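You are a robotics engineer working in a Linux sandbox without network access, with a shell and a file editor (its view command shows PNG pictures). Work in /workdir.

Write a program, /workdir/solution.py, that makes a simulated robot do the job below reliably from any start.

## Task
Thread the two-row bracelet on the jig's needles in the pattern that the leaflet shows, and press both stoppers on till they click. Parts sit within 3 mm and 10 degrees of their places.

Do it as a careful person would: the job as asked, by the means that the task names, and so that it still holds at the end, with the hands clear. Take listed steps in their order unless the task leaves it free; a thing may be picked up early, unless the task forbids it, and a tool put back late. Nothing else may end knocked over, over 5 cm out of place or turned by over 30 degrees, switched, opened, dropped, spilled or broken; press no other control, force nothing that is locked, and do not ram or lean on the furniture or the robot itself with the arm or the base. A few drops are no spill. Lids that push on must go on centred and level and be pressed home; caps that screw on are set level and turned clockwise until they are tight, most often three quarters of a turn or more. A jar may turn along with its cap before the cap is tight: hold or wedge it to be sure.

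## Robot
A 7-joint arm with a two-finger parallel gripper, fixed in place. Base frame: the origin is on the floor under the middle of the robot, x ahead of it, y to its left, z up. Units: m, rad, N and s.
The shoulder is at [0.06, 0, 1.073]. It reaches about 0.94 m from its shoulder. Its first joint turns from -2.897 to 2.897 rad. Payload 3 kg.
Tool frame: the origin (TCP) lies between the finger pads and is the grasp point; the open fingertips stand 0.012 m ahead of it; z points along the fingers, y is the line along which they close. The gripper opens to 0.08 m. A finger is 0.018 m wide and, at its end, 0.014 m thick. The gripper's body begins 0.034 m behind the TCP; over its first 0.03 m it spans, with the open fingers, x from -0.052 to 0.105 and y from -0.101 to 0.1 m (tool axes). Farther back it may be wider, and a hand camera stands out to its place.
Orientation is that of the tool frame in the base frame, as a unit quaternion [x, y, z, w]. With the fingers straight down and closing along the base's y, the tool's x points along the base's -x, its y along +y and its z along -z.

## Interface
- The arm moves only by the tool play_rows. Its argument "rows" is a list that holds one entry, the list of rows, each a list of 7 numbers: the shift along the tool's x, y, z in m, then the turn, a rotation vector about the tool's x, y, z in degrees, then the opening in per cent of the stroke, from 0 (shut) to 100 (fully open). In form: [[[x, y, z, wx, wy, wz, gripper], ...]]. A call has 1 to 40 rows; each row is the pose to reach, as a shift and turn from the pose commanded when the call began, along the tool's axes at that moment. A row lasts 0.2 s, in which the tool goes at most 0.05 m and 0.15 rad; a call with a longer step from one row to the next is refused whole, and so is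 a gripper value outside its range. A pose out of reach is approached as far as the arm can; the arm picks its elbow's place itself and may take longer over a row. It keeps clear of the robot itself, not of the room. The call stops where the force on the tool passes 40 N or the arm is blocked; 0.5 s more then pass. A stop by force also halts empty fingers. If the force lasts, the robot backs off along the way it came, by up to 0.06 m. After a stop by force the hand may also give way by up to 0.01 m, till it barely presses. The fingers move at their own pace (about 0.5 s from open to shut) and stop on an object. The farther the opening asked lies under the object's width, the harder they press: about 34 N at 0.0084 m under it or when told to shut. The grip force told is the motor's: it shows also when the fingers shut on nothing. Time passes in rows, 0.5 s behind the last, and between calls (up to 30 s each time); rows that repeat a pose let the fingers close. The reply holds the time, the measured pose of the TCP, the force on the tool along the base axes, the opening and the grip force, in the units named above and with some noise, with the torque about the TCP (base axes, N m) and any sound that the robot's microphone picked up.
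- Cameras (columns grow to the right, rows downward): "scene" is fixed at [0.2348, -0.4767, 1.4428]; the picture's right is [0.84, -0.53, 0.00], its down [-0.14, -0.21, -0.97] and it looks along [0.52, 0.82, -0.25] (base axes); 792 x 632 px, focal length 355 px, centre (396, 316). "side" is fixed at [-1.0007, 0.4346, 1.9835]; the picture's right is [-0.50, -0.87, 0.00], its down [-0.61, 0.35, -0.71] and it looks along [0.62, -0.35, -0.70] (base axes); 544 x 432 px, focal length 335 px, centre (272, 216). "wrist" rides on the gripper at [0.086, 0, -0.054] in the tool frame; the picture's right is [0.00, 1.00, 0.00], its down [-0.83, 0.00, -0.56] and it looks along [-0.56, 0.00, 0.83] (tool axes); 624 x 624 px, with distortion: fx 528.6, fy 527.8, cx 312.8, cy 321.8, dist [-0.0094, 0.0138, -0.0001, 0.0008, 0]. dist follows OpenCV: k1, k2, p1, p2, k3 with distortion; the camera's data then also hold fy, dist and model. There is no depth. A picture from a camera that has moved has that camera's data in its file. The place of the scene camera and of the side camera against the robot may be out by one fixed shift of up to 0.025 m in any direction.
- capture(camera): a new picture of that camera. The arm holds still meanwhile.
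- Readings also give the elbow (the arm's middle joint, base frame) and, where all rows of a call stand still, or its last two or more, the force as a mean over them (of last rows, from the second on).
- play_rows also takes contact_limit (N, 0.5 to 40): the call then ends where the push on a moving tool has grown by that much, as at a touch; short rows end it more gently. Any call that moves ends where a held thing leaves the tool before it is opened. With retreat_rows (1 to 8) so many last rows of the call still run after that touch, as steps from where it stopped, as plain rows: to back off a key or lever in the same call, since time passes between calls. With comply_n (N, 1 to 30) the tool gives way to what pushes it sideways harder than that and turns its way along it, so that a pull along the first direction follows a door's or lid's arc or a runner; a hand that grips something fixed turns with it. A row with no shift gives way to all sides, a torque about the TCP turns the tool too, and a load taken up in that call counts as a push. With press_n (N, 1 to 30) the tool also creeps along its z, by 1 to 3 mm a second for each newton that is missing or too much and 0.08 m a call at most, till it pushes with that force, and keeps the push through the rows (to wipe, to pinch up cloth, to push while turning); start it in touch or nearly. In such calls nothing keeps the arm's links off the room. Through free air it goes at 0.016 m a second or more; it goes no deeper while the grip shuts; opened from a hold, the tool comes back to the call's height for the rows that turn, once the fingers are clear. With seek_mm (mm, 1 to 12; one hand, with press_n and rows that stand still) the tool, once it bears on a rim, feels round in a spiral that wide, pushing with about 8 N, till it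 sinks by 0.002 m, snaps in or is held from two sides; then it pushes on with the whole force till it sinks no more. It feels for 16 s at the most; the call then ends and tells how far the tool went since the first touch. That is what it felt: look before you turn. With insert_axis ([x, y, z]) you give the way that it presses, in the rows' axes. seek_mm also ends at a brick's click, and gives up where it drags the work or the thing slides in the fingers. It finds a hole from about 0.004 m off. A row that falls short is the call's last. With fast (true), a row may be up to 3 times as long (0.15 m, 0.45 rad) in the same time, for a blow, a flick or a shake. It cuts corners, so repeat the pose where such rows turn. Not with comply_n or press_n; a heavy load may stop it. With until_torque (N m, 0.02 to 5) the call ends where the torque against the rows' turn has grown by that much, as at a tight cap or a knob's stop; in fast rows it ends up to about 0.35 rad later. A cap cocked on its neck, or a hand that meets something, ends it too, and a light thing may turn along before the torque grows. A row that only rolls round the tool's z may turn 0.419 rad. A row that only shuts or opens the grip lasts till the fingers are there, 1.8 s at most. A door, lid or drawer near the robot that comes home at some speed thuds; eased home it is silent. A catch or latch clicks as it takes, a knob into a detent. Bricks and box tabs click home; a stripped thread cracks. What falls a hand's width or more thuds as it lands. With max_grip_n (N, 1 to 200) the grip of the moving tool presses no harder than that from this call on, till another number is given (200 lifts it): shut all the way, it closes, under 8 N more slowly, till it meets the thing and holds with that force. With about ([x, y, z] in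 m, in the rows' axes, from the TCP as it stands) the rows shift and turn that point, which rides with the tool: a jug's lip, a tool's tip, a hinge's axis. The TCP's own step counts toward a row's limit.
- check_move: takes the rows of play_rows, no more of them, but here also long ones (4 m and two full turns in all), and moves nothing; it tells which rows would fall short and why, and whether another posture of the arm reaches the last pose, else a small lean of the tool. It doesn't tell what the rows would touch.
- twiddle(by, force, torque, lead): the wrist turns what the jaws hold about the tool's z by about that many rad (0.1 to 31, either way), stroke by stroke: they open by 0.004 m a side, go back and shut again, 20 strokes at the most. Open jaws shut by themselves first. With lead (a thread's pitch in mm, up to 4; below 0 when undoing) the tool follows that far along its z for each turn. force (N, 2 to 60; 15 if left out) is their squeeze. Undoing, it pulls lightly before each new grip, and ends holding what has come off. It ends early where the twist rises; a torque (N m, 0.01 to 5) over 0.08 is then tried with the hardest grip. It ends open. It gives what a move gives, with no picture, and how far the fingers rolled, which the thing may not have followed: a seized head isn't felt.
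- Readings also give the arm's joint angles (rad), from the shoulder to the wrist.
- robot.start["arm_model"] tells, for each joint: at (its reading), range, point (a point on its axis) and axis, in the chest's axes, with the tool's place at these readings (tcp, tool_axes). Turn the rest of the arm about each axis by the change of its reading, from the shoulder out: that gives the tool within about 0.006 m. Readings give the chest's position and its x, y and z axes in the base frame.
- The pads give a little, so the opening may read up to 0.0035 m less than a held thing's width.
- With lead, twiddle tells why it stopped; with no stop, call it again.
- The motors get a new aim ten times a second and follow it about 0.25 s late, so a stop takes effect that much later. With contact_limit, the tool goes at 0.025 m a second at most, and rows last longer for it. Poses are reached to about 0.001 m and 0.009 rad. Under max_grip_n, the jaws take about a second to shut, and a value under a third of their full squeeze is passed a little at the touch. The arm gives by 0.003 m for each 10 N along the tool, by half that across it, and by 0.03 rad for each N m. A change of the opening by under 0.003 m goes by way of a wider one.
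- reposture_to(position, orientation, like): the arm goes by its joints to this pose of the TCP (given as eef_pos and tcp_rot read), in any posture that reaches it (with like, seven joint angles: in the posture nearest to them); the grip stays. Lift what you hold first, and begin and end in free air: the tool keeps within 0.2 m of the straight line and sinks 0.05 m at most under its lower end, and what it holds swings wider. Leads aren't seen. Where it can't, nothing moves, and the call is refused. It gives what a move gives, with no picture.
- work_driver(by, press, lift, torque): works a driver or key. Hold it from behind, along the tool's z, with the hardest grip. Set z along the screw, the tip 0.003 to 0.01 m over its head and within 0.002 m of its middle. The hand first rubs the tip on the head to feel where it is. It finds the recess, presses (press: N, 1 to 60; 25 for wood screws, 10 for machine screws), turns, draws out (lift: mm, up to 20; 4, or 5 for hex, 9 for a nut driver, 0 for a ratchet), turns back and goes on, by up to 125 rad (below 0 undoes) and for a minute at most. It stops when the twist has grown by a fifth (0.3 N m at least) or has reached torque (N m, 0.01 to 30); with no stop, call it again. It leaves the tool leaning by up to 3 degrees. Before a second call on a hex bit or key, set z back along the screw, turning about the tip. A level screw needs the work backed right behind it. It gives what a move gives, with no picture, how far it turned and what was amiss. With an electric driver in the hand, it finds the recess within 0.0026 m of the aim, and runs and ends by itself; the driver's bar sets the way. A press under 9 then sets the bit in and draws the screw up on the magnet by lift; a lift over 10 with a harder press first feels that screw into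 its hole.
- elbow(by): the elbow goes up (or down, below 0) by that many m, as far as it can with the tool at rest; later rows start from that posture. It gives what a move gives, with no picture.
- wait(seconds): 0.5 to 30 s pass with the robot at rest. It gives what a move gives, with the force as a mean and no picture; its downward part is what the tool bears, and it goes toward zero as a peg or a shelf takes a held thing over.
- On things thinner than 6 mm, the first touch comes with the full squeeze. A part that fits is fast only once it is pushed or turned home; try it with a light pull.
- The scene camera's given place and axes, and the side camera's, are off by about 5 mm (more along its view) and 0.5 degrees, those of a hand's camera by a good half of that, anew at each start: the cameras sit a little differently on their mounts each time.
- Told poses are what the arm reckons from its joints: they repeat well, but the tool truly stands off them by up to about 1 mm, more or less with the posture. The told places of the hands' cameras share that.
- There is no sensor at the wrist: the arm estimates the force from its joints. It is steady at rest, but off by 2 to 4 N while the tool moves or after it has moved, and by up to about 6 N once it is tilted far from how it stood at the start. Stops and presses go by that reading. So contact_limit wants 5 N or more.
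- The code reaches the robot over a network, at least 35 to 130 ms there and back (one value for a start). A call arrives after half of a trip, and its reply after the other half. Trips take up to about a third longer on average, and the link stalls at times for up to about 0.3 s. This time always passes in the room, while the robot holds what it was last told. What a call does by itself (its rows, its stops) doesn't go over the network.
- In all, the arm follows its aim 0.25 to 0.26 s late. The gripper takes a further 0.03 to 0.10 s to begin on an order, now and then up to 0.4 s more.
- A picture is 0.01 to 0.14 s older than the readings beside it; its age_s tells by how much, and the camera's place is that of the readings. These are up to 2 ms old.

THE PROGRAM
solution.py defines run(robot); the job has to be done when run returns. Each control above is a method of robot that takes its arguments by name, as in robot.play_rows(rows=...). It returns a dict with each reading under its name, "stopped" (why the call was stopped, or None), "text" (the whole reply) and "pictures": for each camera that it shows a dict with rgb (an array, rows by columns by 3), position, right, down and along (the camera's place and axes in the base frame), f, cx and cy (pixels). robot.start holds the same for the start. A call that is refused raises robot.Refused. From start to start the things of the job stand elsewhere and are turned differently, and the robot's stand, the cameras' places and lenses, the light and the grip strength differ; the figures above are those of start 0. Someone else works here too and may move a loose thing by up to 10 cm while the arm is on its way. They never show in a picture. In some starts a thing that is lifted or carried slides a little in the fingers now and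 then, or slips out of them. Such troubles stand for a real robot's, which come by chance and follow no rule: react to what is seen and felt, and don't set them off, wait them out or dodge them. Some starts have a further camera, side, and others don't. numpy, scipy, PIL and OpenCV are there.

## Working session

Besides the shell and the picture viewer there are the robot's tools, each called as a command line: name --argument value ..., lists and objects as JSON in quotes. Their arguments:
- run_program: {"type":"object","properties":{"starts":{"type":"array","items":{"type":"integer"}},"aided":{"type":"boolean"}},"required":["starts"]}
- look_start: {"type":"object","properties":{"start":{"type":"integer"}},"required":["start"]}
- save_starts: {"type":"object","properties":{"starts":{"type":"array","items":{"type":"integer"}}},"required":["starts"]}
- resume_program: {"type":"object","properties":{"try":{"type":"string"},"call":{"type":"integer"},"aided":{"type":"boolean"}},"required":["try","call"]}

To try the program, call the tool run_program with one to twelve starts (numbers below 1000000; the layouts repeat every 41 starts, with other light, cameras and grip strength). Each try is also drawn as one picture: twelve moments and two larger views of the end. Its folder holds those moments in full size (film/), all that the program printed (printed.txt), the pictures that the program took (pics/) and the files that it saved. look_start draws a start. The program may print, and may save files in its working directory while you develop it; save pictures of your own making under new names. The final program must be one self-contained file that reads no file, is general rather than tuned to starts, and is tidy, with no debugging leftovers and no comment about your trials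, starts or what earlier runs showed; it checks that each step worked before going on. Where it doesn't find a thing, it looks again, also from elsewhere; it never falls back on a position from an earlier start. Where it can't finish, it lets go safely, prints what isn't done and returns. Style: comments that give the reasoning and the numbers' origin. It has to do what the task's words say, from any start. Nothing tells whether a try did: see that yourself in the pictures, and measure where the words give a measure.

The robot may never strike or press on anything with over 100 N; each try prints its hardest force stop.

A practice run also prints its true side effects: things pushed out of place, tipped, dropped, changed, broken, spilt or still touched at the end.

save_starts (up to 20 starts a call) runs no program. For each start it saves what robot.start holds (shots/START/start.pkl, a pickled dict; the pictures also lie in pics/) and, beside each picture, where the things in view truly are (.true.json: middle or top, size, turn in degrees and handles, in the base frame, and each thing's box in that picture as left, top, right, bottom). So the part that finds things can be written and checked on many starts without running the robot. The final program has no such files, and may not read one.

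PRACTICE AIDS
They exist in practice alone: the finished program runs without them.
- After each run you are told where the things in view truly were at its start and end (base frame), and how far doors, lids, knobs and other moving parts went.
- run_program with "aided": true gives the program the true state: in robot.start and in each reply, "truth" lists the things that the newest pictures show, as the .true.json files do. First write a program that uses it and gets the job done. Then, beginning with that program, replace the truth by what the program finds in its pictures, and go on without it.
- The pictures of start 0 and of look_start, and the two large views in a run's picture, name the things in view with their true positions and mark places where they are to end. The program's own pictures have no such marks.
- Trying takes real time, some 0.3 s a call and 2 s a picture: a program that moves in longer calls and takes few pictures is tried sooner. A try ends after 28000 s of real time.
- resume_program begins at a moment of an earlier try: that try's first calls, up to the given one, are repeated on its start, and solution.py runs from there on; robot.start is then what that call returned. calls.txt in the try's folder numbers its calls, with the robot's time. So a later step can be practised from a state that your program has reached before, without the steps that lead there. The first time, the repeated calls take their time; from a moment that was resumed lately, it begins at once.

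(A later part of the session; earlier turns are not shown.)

```bash
cd /workdir && cat src/c_see.py src/d_room.py src/e_leaf.py src/f_find.py
```

```text
def lathe(profile):
    angles = np.arange(32) * np.pi / 16
    return np.array([[r * np.cos(a), r * np.sin(a), z] for r, z in profile for a in angles]) * MM


def corners(size):
    return np.array([[x, y, z] for x in (-0.5, 0.5) for y in (-0.5, 0.5) for z in (-0.5, 0.5)]) * size


BEAD_SIZE = np.array([17, 17, 14.85]) * MM
SIZE = {"spacer": np.array([39, 12, 8]) * MM, "end": np.array([39, 14, 10]) * MM,
        "stopper": np.array([14, 14, 14]) * MM}
BEAD_HULL = lathe([(4.85 + 3.6 * np.cos(a), side * (4.4 + 3.3 * np.sin(a)))
                   for a in np.linspace(0, np.pi / 2, 6) for side in (-1, 1)])
BEAD_RIM = (2.2 * MM, 6.85 * MM)
BEVEL = np.array([0.25, 0.15, 0.5]) * MM
HULL = {"spacer": corners(SIZE["spacer"] - BEVEL), "end": corners(SIZE["end"] - BEVEL),
        "stopper": lathe([(6.2, -7), (7, -6), (7, 5), (5.6, 7)])}
BARS = ("spacer", "end")
COLOURS = {"end": (-0.05, -0.11, 0.0), "spacer": (0.22, 0.85, -0.35), "stopper": (-0.06, -0.15, -1.35),
           "cream": (0.02, 0.08, 0.15), "orange": (0.75, 0.71, -0.58), "teal": (-1.09, -0.11, -0.65),
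           "blue": (-0.43, -1.01, -0.76), "pink": (0.61, -0.39, -0.1), "plate": (0.21, 0.05, -1.0)}
BEADS = {"cream", "orange", "teal", "blue", "pink"}
PITCH = 20 * MM


class Part:
    def __init__(self, kind, frame):
        self.kind, self.frame = kind, frame
        self.size, self.hull = SIZE.get(kind, BEAD_SIZE), HULL.get(kind, BEAD_HULL)
        self.holes = [-PITCH / 2, PITCH / 2] if kind in BARS else [] if kind == "stopper" else [0.0]
        self.rim = (2.35 * MM, self.size[2] / 2 - 0.2 * MM) if kind in BARS else BEAD_RIM
        self.support, self.bore, self.blur, self.failures = 0.0, 0.0, np.inf, 0

    @property
    def at(self):
        return self.frame[:3, 3]

    @property
    def upright(self):
        return (self.frame[2, 2] if self.kind == "stopper" else abs(self.frame[2, 2])) > 0.9

    @property
    def height(self):
        return self.size[abs(self.frame[2, :3]).argmax()]

    def outline(self, view):
        eye = apply(inverse(self.frame), view.frame[:3, 3])
        pixels = view.project(apply(self.frame, self.hull)).astype(np.float32)
        order = cv2.convexHull(pixels, returnPoints=False).ravel()
        ring = np.append(order, order[0])
        run = np.r_[0, np.cumsum(np.linalg.norm(np.diff(pixels[ring], axis=0), axis=1) + 1e-6)]
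        places = (np.arange(64) + 0.5) / 64 * run[-1]
        points = np.stack([np.interp(places, run, c) for c in self.hull[ring].T], -1)
        ahead = np.stack([np.interp((places + run[-1] / 400) % run[-1], run, c) for c in self.hull[ring].T], -1)
        angles = np.arange(16) * np.pi / 8
        for x in self.holes if abs(eye[2]) > 0.3 * np.linalg.norm(eye) else []:
            rims = [np.c_[x + self.rim[0] * np.cos(a), self.rim[0] * np.sin(a), np.full(16, np.sign(eye[2]) * self.rim[1])]
                    for a in (angles, angles + 0.05)]
            points, ahead = np.r_[points, rims[0]], np.r_[ahead, rims[1]]
        return points, ahead


def tint(rgb, white):
    log = np.log((rgb + 4) / (white + 4))
    return np.stack([log[..., 0] - log[..., 1], log[..., 1] - log[..., 2], log.mean(-1)], -1)


def colour_gap(colour, sample):
    return np.linalg.norm((colour - sample) * [1, 1, 0.3])


def nearest_colour(colour, palette):
    return min(palette, key=lambda kind: colour_gap(colour, palette[kind]))


def edge_field(rgb, blur, floor):
    smooth, level = cv2.GaussianBlur(rgb, (0, 0), blur), 8 * (cv2.GaussianBlur(rgb, (0, 0), 6) + 12)
    du, dv = cv2.Sobel(smooth, -1, 1, 0) / level, cv2.Sobel(smooth, -1, 0, 1) / level
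    uu, vv, uv = (du * du).sum(-1), (dv * dv).sum(-1), (du * dv).sum(-1)
    power = uu + vv + floor ** 2
    return np.dstack([(uu - vv) / power, 2 * uv / power, (power / floor ** 2) ** 0.25])


def agreement(view, outline, frames):
    camera = inverse(view.frame) @ frames
    here, ahead = (view.pixels(points @ camera[:, :3, :3].transpose(0, 2, 1) + camera[:, None, :3, 3])
                   for points in outline)
    du, dv = np.moveaxis(ahead - here, -1, 0)
    field = view.sample(here, view.edges)
    along = (field[..., 0] * (dv * dv - du * du) - field[..., 1] * 2 * du * dv) / (du * du + dv * dv + 1e-12)
    return along * view.free(here), field[..., 2]


def settle(view, part, spread, axes=np.eye(3), tries=400, doubt=0.0):
    dice = np.random.default_rng(0)
    spread = np.asarray(spread, float)
    start, used = part.frame, spread > 0
    mean, root = np.zeros(used.sum()), np.eye(used.sum())
    for count in (tries, tries // 2, 100, 100, 100, 100):
        draws = mean + dice.standard_normal((count, len(mean))) @ root.T
        six = np.zeros((count, 6))
        six[:, used] = draws * spread[used]
        frames = np.tile(start, (count, 1, 1))
        frames[:, :3, 3] += six[:, :3] @ axes.T
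        frames[:, :3, :3] = Rotation.from_rotvec(six[:, 3:] @ axes.T).as_matrix() @ start[:3, :3]
        along, strength = agreement(view, part.outline(view), frames)
        best = np.argsort(doubt * (draws ** 2).sum(1) - (along * strength).mean(1))[:12]
        weights = np.linspace(1, 0.1, 12) ** 2
        mean = np.average(draws[best], 0, weights)
        root = np.linalg.cholesky(np.atleast_2d(np.cov(draws[best].T, aweights=weights)) * 1.3 + 1e-6 * np.eye(len(mean)))
        part.frame = frames[best[0]]
    seen = view.free(view.project(apply(part.frame, part.outline(view)[0])))
    along = agreement(view, part.outline(view), part.frame[None])[0][0]
    part.support = along[:64].sum() / max(seen[:64].sum(), 24)
    part.bore = along[64:].mean() if len(along) > 64 else 0.0
    return part


def shade(view, part):
    points, _ = part.outline(view)
    rim = view.project(apply(part.frame, points[:64]))
    middle = rim.mean(0)
    inner = np.stack([middle + (rim - middle) * k for k in (0.5, 0.62, 0.74)])
    colours = view.sample(inner)[view.free(inner) > 0]
    return np.median(colours, 0) if len(colours) else np.ones(3)


def candidates(view, table_frame):
    middle = apply(inverse(table_frame), view.on_level([[312, 280]], table_frame[2, 3])[0])
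    xs, ys = np.arange(-0.215, 0.26, MM), middle[1] + np.arange(-0.26, 0.26, MM)
    flat, _ = view.flatten(table_frame @ pose([0, 0, 9 * MM]), xs, ys)
    field = cv2.GaussianBlur(edge_field(flat, 1.0, 0.04)[..., :2], (0, 0), 1.0)

    def response(points, normals):
        total = 0
        for channel, weights in enumerate((np.cos(2 * normals), np.sin(2 * normals))):
            kernel = np.zeros((49, 49), np.float32)
            np.add.at(kernel, tuple(np.round(points[:, ::-1] + 24).astype(int).T), weights / len(points))
            total = total + cv2.filter2D(field[..., channel], -1, kernel)
        return total

    angles = np.arange(60) * np.pi / 30
    rounds = [response(r * np.c_[np.cos(angles), np.sin(angles)], angles) for r in (7.5, 9.5)]
    sides = np.array([[u, v] for u in range(-18, 19) for v in (-7, 7)] + [[u, v] for u in (-20, 20) for v in np.arange(-5, 5.1, 0.5)])
    facing = np.r_[np.full(74, np.pi / 2), np.zeros(42)]
    slants = np.arange(0, 180, 10)
    bars = [response(sides @ turn("z", a)[:2, :2].T, facing + np.radians(a)) for a in slants]
    found = []
    for maps, is_bar in ((np.array(rounds), False), (np.array(bars), True)):
        top = maps.max(0)
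        for row, column in zip(*np.nonzero((top == ndimage.maximum_filter(top, 13)) & (top > 0.45))):
            found.append((is_bar, xs[row], ys[column], 90 - slants[maps[:, row, column].argmax()] if is_bar else 0, top[row, column]))
    return found


def boxes(*spans):
    spans = np.array(spans, float).reshape(-1, 3, 2) * MM
    return spans.mean(2), (spans[..., 1] - spans[..., 0]) / 2


BODY = boxes([-24, 24, -102, 102, -64, -34], [-33, 33, -104, 104, -105, -64], [-53, -30, -30, 30, -100, -45],
             [62, 96, -20, 20, -80, -43], [30, 106, -20, 20, -100, -58], [-46, 46, -95, 95, -160, -100],
             [-50, 50, -50, 50, -270, -160])
SHOULDER = np.array([0.06, 0.0, 1.073])
WRIST_BACK, WRIST_ASIDE = 0.207, 0.088
WALL, FRONT = 0.615, -0.198
LEAFLET = pose([0.183, 0, 0], turn("y", -60))
TRAY, TRAY_FLOOR = np.array([180, 260]) * MM, 4 * MM
NEEDLE_TIP, STACK_FOOT, STACK_TOP = 171 * MM, 20 * MM, 161 * MM
TRAVEL = 0.215


def fingers(jaw, travel=0.0):
    half = jaw / 2 / MM
    return boxes(*[[-x, x, *sorted((side * (half - travel / MM), side * (half + thick))), back, front]
                   for side in (-1, 1) for x, thick, back, front in ((9, 14, -10, 12), (11, 27, -36, -10))])


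def box_gap(solid, points):
    over = abs(points[..., None, :] - solid[0]) - solid[1]
    return (np.linalg.norm(np.maximum(over, 0), axis=-1) + np.minimum(over.max(-1), 0)).min(-1)


def box_corners(solid):
    return np.array([middle + corners(2 * half) for middle, half in zip(*solid)])


def into(frames, points):
    return (points - frames[:, None, :3, 3]) @ frames[:, :3, :3]


def out_of(frames, points):
    return points @ frames[:, :3, :3].transpose(0, 2, 1) + frames[:, None, :3, 3]


def rectangle(size, height, spacing):
    a, b = size[:2] / 2
    ends = np.array([[a, b], [-a, b], [-a, -b], [a, -b], [a, b]])
    points = np.concatenate([np.linspace(p, q, int(np.linalg.norm(q - p) / spacing) + 2) for p, q in zip(ends, ends[1:])])
    return np.c_[points, np.full(len(points), height)]


def wrist(frames):
    along = frames[:, :3, 2]
    joint = frames[:, :3, 3] - WRIST_BACK * along
    line = joint - SHOULDER
    span = np.linalg.norm(line, axis=1, keepdims=True)
    elbow = SHOULDER + 0.42 * line + np.sqrt(np.maximum(0.327 ** 2 - (0.42 * span) ** 2, 0)) * UP
    aside = joint - elbow
    aside -= (aside * along).sum(1, keepdims=True) * along
    flat = line * [1, 1, 0]
    aside += 0.3 * flat * ((aside * flat).sum(1, keepdims=True) < 0.03 * span)
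    aside -= (aside * along).sum(1, keepdims=True) * along
    aside /= np.linalg.norm(aside, axis=1, keepdims=True)
    return joint - WRIST_ASIDE * aside, aside


def reach_margin(frames):
    centre, aside = wrist(frames)
    span = np.linalg.norm(centre - SHOULDER, axis=1)
    roll = np.degrees(np.arctan2((aside * frames[:, :3, 1]).sum(1), -(aside * frames[:, :3, 0]).sum(1)))
    return np.minimum.reduce([0.716 - span, span - 0.21, (160 - abs(wrap(roll + 45))) * MM])


class Room:
    def __init__(self, jig, white=None):
        self.jig, self.white, self.trays, self.parts = jig, white, [], []
        self.stack, self.toppled = STACK_FOOT, set()

    def local(self, points):
        return apply(inverse(self.jig), points)

    def floor(self, point):
        if (abs(self.local(point)[:2]) < PLATE[:2] / 2).all():
            return self.jig[2, 3] + PLATE[2]
        inside = any((abs(apply(inverse(tray), point)[:2]) < TRAY / 2).all() for tray in self.trays)
        return self.jig[2, 3] + TRAY_FLOOR * inside

    def wall_gap(self, points):
        local = self.local(points)
        sheet = np.maximum(apply(inverse(LEAFLET), local)[..., 2], abs(local[..., 1]) - 0.215)
        return np.minimum((WALL - local[..., 0] - abs(local[..., 1])) / np.sqrt(2), sheet)

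    def hand_wall_gap(self, frames):
        points = np.concatenate([box_corners(BODY).reshape(-1, 3), rectangle(np.array([66, 208]) * MM, -0.05, 0.03)])
        return self.wall_gap(out_of(frames, points)).min(1)

    def obstacles(self, without=None):
        heights = np.arange(STACK_FOOT, NEEDLE_TIP + 4 * MM, 4 * MM)
        needles = np.array([[0, y, z] for y in (-PITCH / 2, PITCH / 2) for z in heights])
        groups = [(apply(self.jig, needles), np.where(needles[:, 2] < self.stack, 12 * MM, 2 * MM)),
                  (apply(self.jig, rectangle(PLATE - 4 * MM, PLATE[2] - 2 * MM, 4 * MM)), 2 * MM),
                  (apply(self.jig, rectangle(PLATE - 4 * MM, PLATE[2] / 2, 4 * MM)), 2 * MM)]
        groups += [(apply(tray, rectangle(TRAY, 5.5 * MM, 4 * MM)), 3.5 * MM) for tray in self.trays]
        for part in self.parts:
            if part is not without and part.kind in BARS:
                groups += [(apply(part.frame, rectangle(part.size, z, 4 * MM)), 0.0) for z in part.size[2] * np.array([-0.5, 0, 0.5])]
            elif part is not without:
                groups.append((part.at[None], 9 * MM if part.kind != "stopper" else 8.5 * MM))
        return np.concatenate([g[0] for g in groups]), np.concatenate([np.broadcast_to(g[1], len(g[0])) for g in groups])

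    def body_gap(self, frames, without=None):
        points, radii = self.obstacles(without)
        lowest = out_of(frames, box_corners(BODY).reshape(-1, 3))[..., 2].min(1) - self.jig[2, 3]
        near = (np.linalg.norm(points[:, :2] - frames[:, :2, 3].mean(0), axis=1) < 0.3) & (points[:, 2] + radii > self.jig[2, 3] + lowest.min() - 0.02)
        gap = np.minimum(self.hand_wall_gap(frames), lowest)
        if near.any():
            gap = np.minimum(gap, (box_gap(BODY, into(frames, points[near])) - radii[near]).min(1))
        centre, aside = wrist(frames)
        axis = np.cross(frames[:, :3, 2], aside)
        for y in (-PITCH / 2, PITCH / 2):
            offset = apply(self.jig, [0, y, NEEDLE_TIP + 4 * MM]) - centre
            slide = np.clip((offset * axis).sum(1, keepdims=True), -0.1, 0.1)
            gap = np.minimum(gap, np.linalg.norm(offset - slide * axis, axis=1) - 0.055)
        return gap


def find_trays(views, jig, white):
    xs, ys = np.arange(-0.19, 0.18, MM), np.arange(-0.56, 0.56, MM)
    votes, looks = np.zeros((2, len(xs), len(ys)))
    for view in views:
        grid = apply(jig, np.stack([*np.meshgrid(xs, ys, indexing="ij"), np.full(votes.shape, 6 * MM)], -1))
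        pixels = view.project(grid)
        rays = grid - view.frame[:3, 3]
        weight = view.free(pixels) * (rays[..., 2] / np.linalg.norm(rays, axis=-1)) ** 40
        votes += weight * (tint(view.sample(pixels), white)[..., :2].sum(-1) < -0.08)
        looks += weight
    felt = (votes > looks / 2) & (WALL - 0.03 - xs[:, None] - abs(ys) > 0)
    labels, count = ndimage.label(ndimage.binary_opening(felt, np.ones((9, 9))))
    trays = []
    for index in range(1, count + 1):
        patch = (labels == index).astype(np.uint8)
        if 0.6 < patch.sum() * MM ** 2 / TRAY.prod() < 1.2:
            (column, row), (width, height), angle = cv2.minAreaRect(cv2.findNonZero(patch))
            trays.append(jig @ pose([xs[0] + row * MM, ys[0] + column * MM, 0], turn("z", -wrap(angle, 90))))
    return trays


PANEL = np.array([66.9, 86.8]) * MM
GRID_TOP = 0.278
PRINTED = {"end": (0, 0, -0.7), "spacer": (0.23, 0.63, -1.0), "stopper": (0, 0, -1.7), "paper": (0, 0, 0),
           "teal": (-0.87, 0, -1.25), "cream": (0.07, 0.2, -0.5), "orange": (0.8, 0.53, -1.15)}


def read_leaflet(view, jig):
    step, top, left = 0.5 * MM, GRID_TOP + 0.04, 0.25
    flat, _ = view.flatten(jig @ LEAFLET, np.arange(top, -0.02, -step), np.arange(left, -left, -step))
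    grey = np.log(flat.mean(-1) + 4)
    ink = cv2.morphologyEx(grey, cv2.MORPH_BLACKHAT, np.ones((9, 9)))
    down, across = np.median(ink, 1), np.median(ink, 0)
    grids = [left / step + shift + scale * PANEL[0] / step * np.arange(-3, 4)
             for shift in range(-45, 46) for scale in np.arange(0.96, 1.04, 0.004)]
    columns = max(grids, key=lambda lines: np.interp(lines, np.arange(len(across)), across).sum())
    rows = 40 + down[40:120].argmax() + np.arange(3) * np.diff(columns).mean() * PANEL[1] / PANEL[0]

    def colour(row, column):
        return np.median(cv2.getRectSubPix(flat, (11, 11), (column, row)), (0, 1))

    steps = []
    for panel in range(1, 14):
        row, column = rows[panel // 6], columns[panel % 6:][:2].mean()
        paper = colour(row + 35 * MM / step, column + 26 * MM / step)
        pair = [tint(colour(row + down * MM / step, column + aside * MM / step), paper) for down, aside in ((40, -7.2), (41.5, 6.8))]
        steps.append(tuple(nearest_colour(c, PRINTED) for c in pair))
    paired = all((a == b or {a, b} <= BEADS) and a != "paper" for a, b in steps)
    height = sum(SIZE.get(a, BEAD_SIZE)[2] for a, _ in steps[:-1])
    fits = steps[-1] == ("stopper", "stopper") and abs(STACK_FOOT + height - STACK_TOP) < 4 * MM
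    return steps if paired and fits else None


def genuine(view, part, white, leeway):
    colour = tint(shade(view, part), white)
    alike = {kind: COLOURS[kind] for kind in (BARS if part.kind in BARS else BEADS if part.kind in BEADS else [part.kind])}
    matches = colour_gap(colour, COLOURS[part.kind]) < leeway and nearest_colour(colour, alike) == part.kind
    bored = part.bore > 0.55 or not part.holes
    return matches and part.support > 0.42 and bored


def fit_resting(view, room, kind, frame, leeway):
    part = Part(kind, frame.copy())
    part.at[:] = view.on_level([view.project(part.at)], room.floor(part.at) + part.size[2] / 2)[0]
    settle(view, part, [1.5 * MM, 1.5 * MM, 0, 0, 0, 0.08 * (kind in BARS)], tries=200)
    ray = part.at - view.frame[:3, 3]
    part.blur = np.linalg.norm(ray)
    return part if genuine(view, part, room.white, leeway) else None


def in_sight(view, part):
    return view.free(view.project(apply(part.frame, part.outline(view)[0]))).mean()


def steepness(view, part):
    ray = view.frame[:3, 3] - part.at
    return ray[2] / np.linalg.norm(ray)


def hides(view, part, point):
    hull = cv2.convexHull(view.project(apply(part.frame, part.hull)).astype(np.float32))
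    return cv2.pointPolygonTest(hull, view.project(point), True) > -2


def update_parts(view, room, target=None):
    view.cover(apply(room.jig, corners(np.array([18 * MM, 39 * MM, room.stack - STACK_FOOT])) + UP * (room.stack + STACK_FOOT) / 2), 3)
    kept = []
    for old in room.parts:
        if old is target or (steepness(view, old) > 0.75 and in_sight(view, old) > 0.95):
            new = fit_resting(view, room, old.kind, old.frame, 0.7)
            if new is None:
                trace("lost", old.kind, room.local(old.at) * 1e3)  # DEV
                continue
            if new.blur < old.blur or old is target or np.linalg.norm(new.at - old.at) > 4 * MM:
                old.frame, old.blur, old.support, old.bore = new.frame, new.blur, new.support, new.bore
        kept.append(old)
    room.parts = []
    for part in sorted(kept, key=lambda part: -part.support):
        if all(np.linalg.norm(part.at - other.at) > 10 * MM for other in room.parts):
            room.parts.append(part)
    for is_bar, x, y, yaw, _ in sorted(candidates(view, room.jig), key=lambda c: (not c[0], -c[4])):
        spot = apply(room.jig, [x, y, 9 * MM])
        probe = Part("end" if is_bar else "cream", pose(spot, room.jig[:3, :3] @ turn("z", yaw)))
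        if steepness(view, probe) < 0.7 or in_sight(view, probe) < 0.9 or room.wall_gap(spot) < 5 * MM or x < FRONT:
            continue
        kind = nearest_colour(tint(shade(view, probe), room.white), COLOURS)
        if kind == "plate" or (kind in BARS) != is_bar or any(hides(view, part, spot) for part in room.parts):
            continue
        part = fit_resting(view, room, kind, probe.frame, 0.25)
        if part is not None and all(np.linalg.norm(part.at - other.at) > 10 * MM for other in room.parts):
            trace("new", kind, room.local(part.at) * 1e3, round(part.support, 2), round(part.bore, 2))  # DEV
            room.parts.append(part)
```

```bash
cd /workdir && cat src/g_plan.py
```

```text
THREAD_DEPTH = 25 * MM
TIP_HALF, TIP_AHEAD = 9 * MM, 12 * MM
PITCH_RANGE = (-25, 42)
AWKWARD = 7


class Plan:
    def __init__(self, part, frame, cost, jaw=0.0, width=0.0, shift=None):
        self.part, self.frame, self.cost, self.jaw, self.width, self.shift = part, frame, cost, jaw, width, shift


def shifted(frame, shift):
    return pose(frame[:3, 3] + shift, frame[:3, :3])


def raised(frame, height):
    return shifted(frame, height * UP)


def shortfall(value, wanted):
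    return np.maximum(0, 1 - value / wanted) ** 2


def reach_from_above(frames):
    return np.minimum.reduce([reach_margin(np.array([raised(f, h) for f in frames])) for h in (0, 0.1, TRAVEL)])


def hole_axis(kind, rotation):
    axis = rotation[:, 2]
    return -axis if axis[2] > 0 and kind != "stopper" else axis


def righting_pitch(kind, rotation):
    axis = hole_axis(kind, rotation)
    return np.clip(np.degrees(np.arctan2(axis[0], -axis[2])), *PITCH_RANGE)


def closing_ways(part):
    along, axis = heading(part.frame[:3, 0]), heading(part.frame[:3, 2])
    if abs(part.frame[2, 2]) < 0.5:
        ways = [(axis + half, part.size[0], 0) for half in (0, 180)]
    elif part.kind in BARS:
        ways = [(along + half + skew, part.size[1], skew) for half in (0, 180) for skew in range(-30, 31, 10)]
        ways += [(along + quarter + skew, part.size[0], skew) for quarter in (90, 270) for skew in (0, -6, 6)]
    else:
        ways = [(yaw, part.size[0], 0) for yaw in range(0, 360, 5)]
    if part.upright:
        return [(*way, pitch) for way in ways for pitch in (0, -8, 8, -16, 16, -24, 24, 28, 32, 40)]
    return [(*way, pitch) for way in ways for pitch in PITCH_RANGE
            if abs(righting_pitch(part.kind, hand(way[0], pitch).T @ part.frame[:3, :3]) - pitch) > 60]


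def plan_grasp(room, part, like=None):
    floor = room.floor(part.at)
    points, radii = room.obstacles(part)
    near = np.linalg.norm(points - part.at, axis=1) < 0.075
    points, radii = np.r_[points[near], [part.at + UP]], np.r_[radii[near], 0]
    usual = heading(room.jig[:3, 0]) + 90
    ways = closing_ways(part)
    if like is not None:
        ways = [way for way in ways if Rotation.from_matrix(like.frame[:3, :3].T @ hand(way[0], way[3])).magnitude() < 0.15]
    if not ways:
        return None
    frames = np.array([pose(part.at - 6 * MM * hand(yaw, pitch)[:, 2], hand(yaw, pitch)) for yaw, _, _, pitch in ways])
    body, reach = room.body_gap(frames, part), reach_from_above(frames)
    costs = np.array([(abs(pitch) / 12 + abs(skew) / 12 + 1.5 * (width > 30 * MM)) * part.upright + abs(wrap(yaw - usual)) / 200
                      for yaw, width, skew, pitch in ways])
    costs += 8 * shortfall(body, (25 if part.upright else 12) * MM) + 4 * shortfall(reach, 25 * MM)
    clear = (4.5 if part.kind == "stopper" and part.upright else 1.8) * MM
    best = None
    for index in np.argsort(costs):
        if best is not None and costs[index] > best.cost:
            break
        if body[index] < 6 * MM or reach[index] < 2 * MM:
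            continue
        (yaw, width, skew, pitch), rotation = ways[index], frames[index, :3, :3]
        down = -rotation[2]
        across = part.kind in BARS and width < 30 * MM
        sides = TIP_HALF if across else part.size[1] / 2
        span = width / np.cos(np.radians(skew)) + 2 * sides * abs(np.tan(np.radians(skew)))
        aside, lift = (a.ravel() * MM for a in np.meshgrid(np.arange(-6, 6.1, 1.5) * (1.5 if across else 1), (0, 2, 4)))
        drop = part.at[2] - floor - clear - lift
        ahead = (TIP_HALF * abs(down[0]) + TIP_AHEAD * down[2] - drop - aside * down[0]) / down[2]
        tools = np.array([pose(part.at - rotation @ [x, 0, z], rotation) for x, z in zip(aside, ahead)])
        overlap = TIP_AHEAD - ahead + part.height / 2
        hold = 6 * shortfall(overlap / part.height, 0.8) + (aside / (9 * MM if across else 4 * MM)) ** 2 * 0.6 + lift / (2 * MM)
        hold[overlap < max(3.5 * MM, 0.6 * part.height * (part.kind in BEADS or not part.upright))] = np.inf
        local = into(tools, points)
        for slack, price in ((6 * MM, 0), (4 * MM, 0.5), (2.5 * MM, 1.5)):
            jaw = span + 2 * slack
            gap = (box_gap(fingers(jaw, slack), local) - radii).min(1)
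            total = np.where(gap > 0.5 * MM, costs[index] + hold + price + 5 * shortfall(gap, 5 * MM), np.inf)
            if total.min() < (np.inf if best is None else best.cost):
                best = Plan(part, tools[total.argmin()], total.min(), jaw, width)
                best.info = dict(yaw=round(wrap(yaw - usual)), pitch=pitch, skew=skew, w=round(width * 1e3), aside=round(aside[total.argmin()] * 1e3, 1), lift=round(lift[total.argmin()] * 1e3), slack=slack * 1e3, gap=round(gap[total.argmin()] * 1e3, 1), body=round(body[index] * 1e3), reach=round(reach[index] * 1e3), cost=round(total.min(), 1))  # DEV
                best.info = " ".join(f"{k}={v}" for k, v in best.info.items())  # DEV
    return best


def drag_goals(room, part):
    points, radii = room.obstacles(part)
    start, shape = part.frame, (np.zeros((1, 3)), part.size[None] / 2)
    goals = []
    for angle in range(0, 360, 30):
        way = room.jig[:3, :3] @ turn("z", angle)[:, 0]
        for length in (30 * MM, 55 * MM, 90 * MM):
            path = np.array([shifted(start, way * step) for step in np.arange(0, length + 5 * MM, 5 * MM)])
            if part.kind in BARS:
                gaps = (box_gap(shape, into(path, points)) - radii).min(1)
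            else:
                gaps = (np.linalg.norm(into(path, points), axis=-1) - radii).min(1) - part.size[0] / 2
            end = path[-1, :3, 3]
            if gaps.min() < min(gaps[0] - MM, 3 * MM) or room.local(end)[0] < FRONT + 0.03 or room.wall_gap(end) < 0.03:
                break
            part.frame = path[-1]
            grasp = plan_grasp(room, part)
            part.frame = start
            goals.append(((grasp.cost if grasp else 20) + length / 0.04 + 3 * shortfall(gaps[1:].min(), 8 * MM), way * length))
    return sorted(goals, key=lambda goal: goal[0])


def plan_drag(room, part):
    points, radii = room.obstacles(part)
    top = part.at + UP * part.height / 2
    leans = np.array([(yaw, pitch, roll) for yaw in range(0, 360, 15) for pitch in (0, -12, 12, -24, 24, 36) for roll in (0, -12, 12, -24, 24)])
    rotations = [hand(yaw, pitch) @ turn("x", roll) for yaw, pitch, roll in leans]
    frames = np.array([pose(top + r @ (np.sign(r[2].round(3)) * [TIP_HALF, 11 * MM, TIP_AHEAD]), r) for r in rotations])
    for price, shift in drag_goals(room, part)[:8]:
        costs = abs(leans[:, 1]) / 24 + abs(leans[:, 2]) / 12
        for share in (0, 0.5, 1):
            moved = np.array([shifted(frame, share * shift) for frame in frames])
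            near = np.linalg.norm(points - top - share * shift, axis=1) < 0.06
            tips = (box_gap(fingers(0), into(moved, points[near])) - radii[near]).min(1, initial=1)
            body, reach = room.body_gap(moved, part), reach_from_above(moved)
            costs += 3 * shortfall(body, 20 * MM) + shortfall(reach, 25 * MM) + 2 * shortfall(tips, 4 * MM)
            costs[(body < 5 * MM) | (reach < 2 * MM) | (tips < 0)] = np.inf
        if np.isfinite(costs.min()):
            trace("drag plan", part.kind, leans[costs.argmin()], round(costs.min(), 1), round(price, 1), shift @ room.jig[:3, :3] * 1e3)  # DEV
            return Plan(part, frames[costs.argmin()], price + costs.min(), shift=shift)
    return None


def plan_rest(room, held):
    points, radii = room.obstacles()
    spots = apply(room.jig, [[x, y, 0] for x in np.arange(-0.12, 0.11, 0.02) for y in np.arange(-0.36, 0.37, 0.02)])
    space = (np.linalg.norm(spots[:, None, :2] - points[:, :2], axis=-1) - radii).min(1)
    space[(abs(room.local(spots)[:, :2]) < PLATE[:2] / 2).all(1)] = 0
    pitch = righting_pitch(held.kind, held.frame[:3, :3])
    rotations = np.array([hand(yaw, pitch) for yaw in range(0, 360, 15)])
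    lowest = (apply(held.frame, held.hull) @ rotations[0].T)[:, 2].min()
    best = None
    for index in np.argsort(-space)[:40]:
        spot = np.r_[spots[index, :2], room.floor(spots[index]) - lowest]
        frames = np.array([pose(spot - (r @ held.at) * [1, 1, 0], r) for r in rotations])
        costs = (8 * shortfall(room.body_gap(frames), 15 * MM) + 8 * shortfall(reach_from_above(frames), 40 * MM)
                 + 8 * shortfall(space[index], 70 * MM) + abs(wrap(np.arange(0, 360, 15) - heading(room.jig[:3, 0]) - 60)) / 200)
        if best is None or costs.min() < best.cost:
            best = Plan(held, frames[costs.argmin()], costs.min())
    return best


def threading_pose(room, held, y):
    axis = hole_axis(held.kind, held.frame[:3, :3])
    along = held.frame[:3, 0] if held.kind in BARS else np.cross([0, 1, 0], axis) / np.hypot(axis[0], axis[2])
    in_hand = np.c_[along, np.cross(axis, along), axis]
    centre = apply(room.jig, [0, y, NEEDLE_TIP + held.size[2] / 2])
    rotations = [room.jig[:3, :3] @ turn("z", quarter) @ in_hand.T for quarter in (90, -90)]
    frames = [pose(centre - rotation @ held.at, rotation) for rotation in rotations]
    deep = np.array([raised(frame, -min(THREAD_DEPTH, NEEDLE_TIP - room.stack)) for frame in frames])
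    turning = abs(wrap(np.array([split_yaw(frame)[0] for frame in frames]) - heading(room.jig[:3, 0]) - 60))
    costs = turning / 100 + 8 * shortfall(room.body_gap(deep), 10 * MM) + 4 * shortfall(reach_margin(deep), 25 * MM)
    return frames[costs.argmin()]
```

```bash
cd /workdir && cat src/h_job.py; cat dev/devhead.py dev/load.py dev/show.py dev/mkx.sh dev/restore.py dev/call.py
```

```text
DOUBT = 0.015


class Unfinished(Exception):
    pass


def level_axes(tool):
    return np.c_[np.cross(tool[:3, 1], UP), tool[:3, 1], UP]


class Job:
    def __init__(self, robot):
        self.robot, self.arm = robot, Arm(robot)
        self.room, self.held, self.surveys = None, None, 0
        self.middles, self.undone = [], []

    @property
    def yaw(self):
        return heading(self.room.jig[:3, 0])

    def over_jig(self, yaw, pitch=0, back=0.0, height=TRAVEL):
        return pose(apply(self.room.jig, UP * height) + back * hand(self.yaw + yaw)[:, 0], hand(self.yaw + yaw, pitch))

    def sight(self, point, rotation, distance, row):
        ray = rotation @ self.arm.mount[:3, :3] @ [0, row, 1] / np.hypot(row, 1)
        return pose(apply(self.room.jig, point) - distance * ray - rotation @ self.arm.mount[:3, 3], rotation)

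    def travel(self, target, **options):
        def lifted(frame):
            return raised(frame, max(0, self.room.jig[2, 3] + TRAVEL - frame[2, 3]))

        def inward(frame):
            way = (self.room.jig[:3, 3] - frame[:3, 3]) * [1, 1, 0]
            return pose(frame[:3, 3] + way * min(1, 0.1 / max(np.linalg.norm(way), MM)), frame[:3, :3])

        start, end = lifted(self.arm.aim), lifted(target)
        direct = np.array(between(start, end, 0.02))
        ends_gap = self.room.hand_wall_gap(np.array([start, end])).min()
        cramped = self.room.hand_wall_gap(direct).min() < min(0.03, ends_gap - 2 * MM) or reach_margin(direct).min() < 2 * MM
        return self.arm.move(start, *([inward(start), inward(end)] if cramped else []), end, target, **options)

    def find_jig(self):
        arm = self.arm
        for radius, pitch in ((0.45, 8), (0.40, 0), (0.5, 16)):
            for azimuth in (15, 50, -25, -50, 0, 35, 70):
                sweep = np.linspace(heading(arm.aim[:3, 3]), azimuth, 5)[1:]
                arm.move(*[pose(turn("z", a) @ [radius, 0, 1.17], hand(a, pitch)) for a in sweep])
                jig = spot_jig(arm.look(f"search{azimuth}"), TABLE_GUESS)
                if jig is None:
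                    continue
                self.room = Room(jig)
                arm.move(self.sight([0, 0, 0], hand(self.yaw, 20), 0.4, -0.1))
                if np.isfinite(mark_pixels(arm.look("confirm"), jig)[:, 0]).sum() >= 4:
                    return
        raise Unfinished("the jig was not found")

    def calibrate(self):
        sightings, mat = [], []
        ring = apply(self.room.jig, rectangle(PLATE + 40 * MM, 0, 4 * MM))
        for stand in ((0, 20, 0, 0.36), (0,), (-60,), (55,), (170,), (125,), (90, -20, 0.08), (90, 25, -0.07, 0.225), (90,)):
            self.travel(self.over_jig(*stand))
            view = self.arm.look(f"cal{stand}")
            sightings.append((view, mark_pixels(view, self.room.jig)))
            mat.append(view.sample(view.project(ring)[None])[0][view.free(view.project(ring)) > 0])
        jig, self.arm.fix, miss = fit_jig(sightings, self.room.jig, True)
        trace("jig", jig[:3, 3], heading(jig[:3, 0]), miss, [int(np.isfinite(m[:, 0]).sum()) for _, m in sightings])  # DEV
        if miss > 1.5:
            raise Unfinished("the jig's marks do not agree between the views")
        self.room = Room(jig, np.median(np.concatenate(mat), 0))

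    def read_pattern(self):
        for pitch, distance in ((-15, 0.45), (-22, 0.47), (-8, 0.45)):
            self.travel(self.sight([0.26, 0, 0.12], hand(self.yaw, pitch), distance, -0.12))
            steps = read_leaflet(self.arm.look("leaf"), self.room.jig)
            if steps is not None:
                return steps
        raise Unfinished("the leaflet could not be read")

    def survey(self):
        room, views = self.room, []
        x, shift = ((-0.015, 0), (0.03, 0.07), (-0.06, -0.07))[self.surveys % 3]
        self.surveys += 1
        self.arm.jaw = STROKE
        for y in np.linspace(-0.38, 0.38, 5) + shift:
            stands = [self.sight([x, y, 0], hand(self.yaw, pitch), 0.39, -0.1) for pitch in (24, 16, 8, 0, -8, -16)]
            fit = (reach_margin(np.array(stands)) > 0.01) & (room.hand_wall_gap(np.array(stands)) > 0.02)
            if fit.any():
                self.travel(stands[fit.argmax()])
                views.append(self.arm.look(f"sur{y:.2f}"))
        trays = find_trays(views, room.jig, room.white)
        room.trays = trays if len(trays) >= len(room.trays) else room.trays
        for view in views:
            update_parts(view, room)

    def rest(self):
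        azimuth = heading(self.room.jig[:3, 3] - SHOULDER)
        return self.travel(pose(SHOULDER * [1, 1, 0] + turn("z", azimuth) @ [0.51, 0, self.room.jig[2, 3] + 0.34], hand(azimuth, 20)))

    def keep_posture(self):
        if abs(self.arm.reply["joint angles"][2]) > 0.9 and self.rest():
            self.arm.untwist()

    def check(self, part, tag=""):
        update_parts(self.arm.look(f"{part.kind}_{tag}", 3), self.room, part)
        trace("seen", part in self.room.parts, self.room.local(part.at) * 1e3, round(part.support, 2), round(part.bore, 2), part.upright)  # DEV
        return part in self.room.parts

    def drag(self, plan):
        arm, part, planned = self.arm, plan.part, plan.part.at.copy()
        arm.jaw = 0
        if not (self.travel(raised(plan.frame, 70 * MM)) and self.check(part, "drag")) or np.linalg.norm(part.at - planned) > 6 * MM:
            return
        touch = shifted(plan.frame, part.at - planned)
        if not arm.move(raised(touch, 20 * MM)):
            return
        arm.move(raised(touch, -4 * MM), stride=3 * MM, contact_limit=6)
        if -3.5 * MM < arm.aim[2, 3] - touch[2, 3] < 6 * MM:
            pressed = raised(arm.aim, -1.5 * MM)
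            arm.play([pressed])
            arm.move(shifted(pressed, plan.shift), stride=5 * MM, contact_limit=20)
            part.at[:] += 0.85 * (arm.aim[:3, 3] - pressed[:3, 3]) * [1, 1, 0]
            part.failures = 0
        arm.move(raised(arm.aim, 70 * MM))
        self.check(part, "dragged")

    def approach(self, grasp):
        arm, part = self.arm, grasp.part
        for height, move in ((70 * MM, self.travel), (20 * MM, arm.move)):
            arm.jaw = grasp.jaw
            if not (move(raised(grasp.frame, height)) and self.check(part, f"look{height / MM:.0f}")):
                return None
            grasp = plan_grasp(self.room, part, grasp)
            if grasp is None:
                trace("REPLAN")  # DEV
                return None
            trace("plan", grasp.info)  # DEV
        return grasp

    def pick(self, grasp):
        arm, part = self.arm, grasp.part
        arm.jaw = grasp.jaw
        if not arm.move(raised(grasp.frame, 18 * MM)):
            return None
        if not arm.move(grasp.frame, stride=6 * MM, contact_limit=8):
            trace("BLOCK", round((arm.aim[2, 3] - grasp.frame[2, 3]) * 1e3, 1))  # DEV
            if arm.aim[2, 3] - grasp.frame[2, 3] > 2.5 * MM:
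                return None
            arm.move(raised(arm.aim, 0.7 * MM))
        if not -3.5 * MM < arm.grip(0) - grasp.width < 1.5 * MM:
            trace("BLOCK width", arm.reply["opening"])  # DEV
            arm.grip(grasp.jaw)
            return None
        self.room.parts.remove(part)
        view = arm.look(f"{part.kind}_shut", 0)
        axes = level_axes(view.tool)
        held = self.held = Part(part.kind, part.frame.copy())
        held.at[:] += axes[:, 1] * (np.median(self.middles or 0) - axes[:, 1] @ (held.at - view.tool[:3, 3]))
        if held.kind in BARS and grasp.width < 30 * MM:
            held.frame[:3, :3] = turn("z", wrap(heading(axes[:, 0]) - heading(held.frame[:3, 0]), 180)) @ held.frame[:3, :3]
        before = held.at.copy()  # DEV
        if held.kind == "stopper":
            settle(view, held, [0.5 * MM, 0, 2 * MM, 0, 0, 0], axes, doubt=DOUBT)
        else:
            settle(view, held, [1.2 * MM, 0.3 * MM, 0, 0, 0, 0.08 * (grasp.width > 30 * MM)], axes)
        held.frame = inverse(view.tool) @ held.frame
        if held.kind != "stopper":
            self.middles.append(held.at[1])
        LOG[-1][1]["held"] = held.frame.copy()  # DEV
        trace("shut", held.at * 1e3, "moved", (apply(view.tool, held.at) - before) @ axes * 1e3, round(held.support, 2), round(held.bore, 2))  # DEV
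        return held

    def holding(self):
        if self.held is not None and self.arm.reply["opening"] < 4 * MM:
            trace("RELEASED by itself", self.held.kind)  # DEV
            self.room.toppled.add(self.held.kind)
            self.held = None
        return self.held is not None

    def release(self):
        self.arm.grip(self.arm.reply["opening"] + 10 * MM)
        self.held = None

    def put_down(self):
        arm, held = self.arm, self.held
        plan = plan_rest(self.room, held)
        trace("SET DOWN", held.kind, self.room.local(plan.frame[:3, 3]) * 1e3, round(plan.cost, 1))  # DEV
        if not self.travel(raised(plan.frame, 15 * MM)) and self.holding():
            self.travel(raised(plan.frame, 15 * MM))
        if not self.holding():
            return
        arm.move(raised(arm.aim, plan.frame[2, 3] - arm.aim[2, 3] - 3 * MM), stride=4 * MM, contact_limit=6)
        arm.move(raised(arm.aim, 0.7 * MM))
        spot = apply(arm.aim, held.at)
        self.release()
        arm.move(raised(arm.aim, 40 * MM))
        self.room.toppled.add(held.kind)
        spot[2] = self.room.floor(spot) + held.size[2] / 2
        self.room.parts.append(Part(held.kind, pose(spot, turn("z", heading((arm.aim @ held.frame)[:3, 0]) * (held.kind in BARS)))))

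    def fetch(self, kind):
        room, searches = self.room, 0
        for attempt in range(1, 15):
            self.keep_posture()
            parts = [part for part in room.parts if part.kind == kind]
            grasps = list(filter(None, (plan_grasp(room, part) for part in parts)))
            for grasp in grasps:
                grasp.cost += 3 * grasp.part.failures
            if all(grasp.cost > AWKWARD for grasp in grasps):
                grasps += [drag for drag in (plan_drag(room, part) for part in parts) if drag and attempt % 4]
            if not grasps or attempt % 5 == 0:
                searches += 1
                if searches > 1:
                    room.toppled.add(kind)
                if searches > 5:
                    break
                trace("RESURVEY", kind)  # DEV
                self.survey()
                continue
            plan = min(grasps, key=lambda plan: plan.cost)
            plan.part.failures += 1
            if plan.shift is not None:
                trace("SHIFT", kind, room.local(plan.part.at) * 1e3, plan.shift @ room.jig[:3, :3] * 1e3)  # DEV
                self.drag(plan)
                continue
            trace("FETCH", kind, room.local(plan.part.at) * 1e3, plan.info)  # DEV
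            plan = self.approach(plan)
            if plan and self.pick(plan):
                if plan.part.upright:
                    return
                self.put_down()
        raise Unfinished(f"no {kind} could be picked up")

    def follow_slide(self):
        held = self.held
        view = self.arm.look(f"{held.kind}_above", 0)
        LOG[-1][1]["held"] = held.frame.copy()  # DEV
        spread = [0.5 * MM, 0, 2.5 * MM, 0, 0.04 * (held.kind in BARS), 0]
        now = inverse(view.tool) @ settle(view, Part(held.kind, view.tool @ held.frame), spread, level_axes(view.tool), doubt=DOUBT).frame
        swing = Rotation.from_matrix(now[:3, :3] @ held.frame[:3, :3].T).magnitude()
        trace("above", (now[:3, 3] - held.at) * 1e3, round(np.degrees(swing), 1))  # DEV
        if np.linalg.norm(now[:3, 3] - held.at) > 1.6 * MM or swing > 0.06:
            trace("SLID")  # DEV
            held.frame = now
        return view

    def enter(self, y):
        arm, room, held = self.arm, self.room, self.held
        depth = min(THREAD_DEPTH, NEEDLE_TIP - room.stack - 2.5 * MM)
        for shift in np.array([0, 0, 1.3, -1.3, 2.6, -2.6, 4, -4]) * MM:
            hover = raised(threading_pose(room, held, y), 8 * MM)
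            nearby = np.linalg.norm(arm.aim[:3, 3] - hover[:3, 3]) < 0.02 and arm.aim[2, 3] > hover[2, 3] - 4 * MM
            if not nearby and not self.travel(hover) and self.holding():
                continue
            if not self.holding():
                return None
            self.follow_slide()
            level = threading_pose(room, held, y)
            level = shifted(level, shift * level_axes(level)[:, 0])
            if not arm.move(raised(level, 3 * MM)):
                continue
            arm.move(raised(level, -depth), stride=4 * MM, contact_limit=8)
            if level[2, 3] - arm.aim[2, 3] > 4.5 * MM:
                return level
            trace("MISS", round(shift * 1e3, 1), round((level[2, 3] - arm.aim[2, 3]) * 1e3, 1))  # DEV
            arm.move(raised(level, 8 * MM))
        return None

    def press(self, start, reach):
        arm, clicks = self.arm, self.arm.clicks
        for depth in np.arange(MM, reach, MM):
            if not arm.play([raised(start, -depth)]) or arm.clicks > clicks or arm.reply["ft_force"][2] > 28:
                break
        arm.play([raised(arm.aim, max(0, arm.measured()[2, 3] - arm.aim[2, 3]))])

    def press_from_above(self, y):
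        arm, room = self.arm, self.room
        top = apply(room.jig, [0, y, room.stack + SIZE["stopper"][2] + MM])
        touch = pose(top + UP * TIP_AHEAD, hand(self.yaw + 90))
        arm.move(raised(arm.aim, 25 * MM))
        arm.jaw = 0
        if self.travel(raised(touch, 12 * MM)):
            arm.move(raised(touch, -2 * MM), stride=3 * MM, contact_limit=6)
            self.press(arm.aim, 11 * MM)

    def thread(self, y):
        arm, kind, clicks = self.arm, self.held.kind, self.arm.clicks
        if self.enter(y) is None:
            if self.holding():
                self.put_down()
            return False
        if kind == "stopper" and arm.clicks == clicks:
            self.press(arm.aim, 13 * MM)
            trace("CLICK" if arm.clicks > clicks else "NOCLICK")  # DEV
        self.release()
        if not self.in_place(kind, y):
            trace("NOT PLACED")  # DEV
            self.room.toppled.add(kind)
            return False
        for _ in range(2):
            if kind == "stopper" and arm.clicks == clicks:
                self.press_from_above(y)
                trace("RECLICK", arm.clicks - clicks)  # DEV
        if kind == "stopper" and arm.clicks == clicks:
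            self.undone.append("a stopper is on its needle but did not click")
        return True

    def in_place(self, kind, y):
        room = self.room
        self.arm.move(raised(self.arm.aim, max(0, room.jig[2, 3] + TRAVEL - self.arm.aim[2, 3])))
        self.arm.jaw = STROKE
        for yaw, pitch in ((0, -15), (30, 0), (-30, -5)):
            distance = 0.16 + 0.8 * (STACK_TOP - room.stack)
            self.travel(self.sight([0, 0, room.stack], hand(self.yaw + yaw, pitch), distance, -0.1))
            view = self.arm.look(f"{kind}_front")
            part = Part(kind, room.jig @ pose([0, y, room.stack + SIZE.get(kind, BEAD_SIZE)[2] / 2], turn("z", 90)))
            LOG[-1][1]["part"] = part.frame.copy()  # DEV
            height, part.holes = part.at[2], []
            settle(view, part, [0, 0.5 * MM, 1.2 * MM, 0, 0, 0], room.jig[:3, :3], doubt=DOUBT)
            colour = tint(shade(view, part), room.white)
            gap = colour_gap(colour, COLOURS[kind])
            trace("placed", kind, round((part.at[2] - height) * 1e3, 1), round(part.support, 2), round(gap, 2))  # DEV
            if part.support > 0.38 and (gap < 0.45 or nearest_colour(colour, COLOURS) == kind) and abs(part.at[2] - height) < 3.5 * MM:
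                return True
        return False

    def build(self):
        self.find_jig()
        self.calibrate()
        steps = self.read_pattern()
        self.survey()
        LOG[0][1].update(jig=self.room.jig, white=self.room.white, trays=self.room.trays)  # DEV
        for left, right in steps:
            for kind, y in [(left, 0.0)] if left in BARS else [(left, PITCH / 2), (right, -PITCH / 2)]:
                for _ in range(6):
                    self.fetch(kind)
                    if self.thread(y):
                        break
                else:
                    raise Unfinished(f"a {kind} would not go on")
            self.room.stack += SIZE.get(left, BEAD_SIZE)[2]

    def withdraw(self):
        if self.room is not None:
            if self.holding():
                self.put_down()
            self.rest()


def run(robot):
    job = Job(robot)
    try:
        try:
            job.build()
        except (Unfinished, robot.Refused) as reason:
            job.undone.append(str(reason))
        job.withdraw()
        print("Not done: " + "; ".join(job.undone) if job.undone else "The bracelet is threaded and both stoppers have clicked.")
    finally:  # DEV
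        dump()  # DEV
import pickle, sys, time
LOG = []
TRACE = open("trace.txt", "w", buffering=1)
np.set_printoptions(precision=2, suppress=True, linewidth=200)
def trace(*a): print(*a, file=TRACE)
def dump():
    out = []
    for tag, r in LOG:
        r = dict(r); p = dict(r["pictures"]["wrist"]); p["rgb"] = cv2.imencode(".jpg", np.asarray(p["rgb"]), [cv2.IMWRITE_JPEG_QUALITY, 97, cv2.IMWRITE_JPEG_SAMPLING_FACTOR, cv2.IMWRITE_JPEG_SAMPLING_FACTOR_444])[1]
        r["pictures"] = {"wrist": p}; out.append((tag, r))
    pickle.dump(out, open("log.pkl", "wb"))
import glob,sys,pickle,json,time,re
sys.path.insert(0,'dev')
from sheet import sheet
def trace(*a): pass
for f in sorted(glob.glob('src/*.py')): exec(compile(open(f).read(),f,'exec'))
np.set_printoptions(precision=2,suppress=True,linewidth=180)
def truth(s):
    T={}
    for c in ['scene','wrist','side']:
        for t in json.load(open(f'shots/{s}/pics/000_{c}.true.json'))['things']: T[tuple(t['centre'])]=t
    return list(T.values())
def draw(im,view,part,k=1,col=(255,0,255)):
    for p in view.project(apply(part.frame,part.outline(view)[0])): cv2.circle(im,(int((p[0]+.5)*k*16-8),int((p[1]+.5)*k*16-8)),12,col,-1,cv2.LINE_AA,4)
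def crop(view,part,r=40,size=200,text='',col=(255,0,255)):
    k=size/(2*r);c=np.round(view.project(part.at)).astype(int)
    im=cv2.getRectSubPix(view.rgb.astype(np.uint8),(2*r,2*r),(c[0]-0.5,c[1]-0.5));im=cv2.resize(im,(size,size),interpolation=cv2.INTER_CUBIC)
    for p in view.project(apply(part.frame,part.outline(view)[0])):
        q=(p-(c-r)+.5)*k-.5; cv2.circle(im,(int(q[0]*16),int(q[1]*16)),10,col,-1,cv2.LINE_AA,4)
    for i,t in enumerate(text.split('\n')): cv2.putText(im,t,(2,12+13*i),0,0.42,(255,255,0),1)
    return im
def log(run):
    L=pickle.load(open(run+'/log.pkl','rb'))
    for t,r in L:
        p=r['pictures']['wrist']
        if p['rgb'].ndim<3: p['rgb']=cv2.imdecode(p['rgb'],1)
    return L
def getview(r,margin=3):
    v=View(r['pictures']['wrist'],r['fix']); v.tool=r['aim']
    for b in box_corners(fingers(r['opening'])): v.cover(apply(v.tool,b),margin)
    return v
def getroom(L):
    room=Room(L[0][1]['jig'],L[0][1]['white']); room.trays=L[0][1]['trays']; return room
exec(open('dev/load.py').read())
L=log(sys.argv[1]); ims=[]
for i,(tag,r) in enumerate(L):
    sel=sys.argv[2]
    if re.fullmatch(r'[\d,-]+',sel):
        if not any(int(s.split('-')[0])<=i<=int(s.split('-')[-1]) for s in sel.split(',')): continue
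    elif not re.search(sel,tag): continue
    im=r['pictures']['wrist']['rgb'].copy()
    if len(sys.argv)>5: x0,y0,x1,y1=map(int,sys.argv[5].split(',')); im=im[y0:y1,x0:x1].copy()
    cv2.putText(im,f'{i} {tag}',(5,22),0,0.7*im.shape[1]/624+0.15,(255,0,0),1+(im.shape[1]>400)); ims.append(im)
sheet(ims,int(sys.argv[3]),int(sys.argv[4]),'dev/a.png')
cd /workdir; cat src/a_base.py dev/devhead.py src/[b-z]_*.py dev/restore.py - > solution.py; python -m py_compile solution.py


def restore(robot, run, index):
    L = pickle.load(open(f"/workdir/runs/{run}/log.pkl", "rb"))
    job = Job(robot)
    head, r = L[0][1], L[index][1]
    job.room = Room(head["jig"], head["white"]); job.room.trays = head["trays"]
    LOG.append(("head", {**r, **{k: head[k] for k in ("jig", "white", "trays")}, "pictures": {"wrist": {**r["pictures"]["wrist"], "rgb": cv2.imdecode(r["pictures"]["wrist"]["rgb"], 1)}}}))
    job.arm.fix = r["fix"]
    job.arm.mount = inverse(r["aim"]) @ View({**r["pictures"]["wrist"], "rgb": np.zeros((8, 8, 3))}).told
    job.arm.mounts = [job.arm.mount] * 20
    job.arm.jaw = robot.start["opening"]
    return job


def true_near(point):
    things = LOG[-1][1].get("truth") or []
    things = things["things"] if isinstance(things, dict) else things
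    return min(things, key=lambda t: np.linalg.norm(np.array(t["centre"]) - point)) if things else None
import sys
caps=[l for l in open(f'runs/{sys.argv[1]}/calls.txt') if 'capture' in l]
for i in sys.argv[2:]: print(i,caps[int(i)].strip())
```

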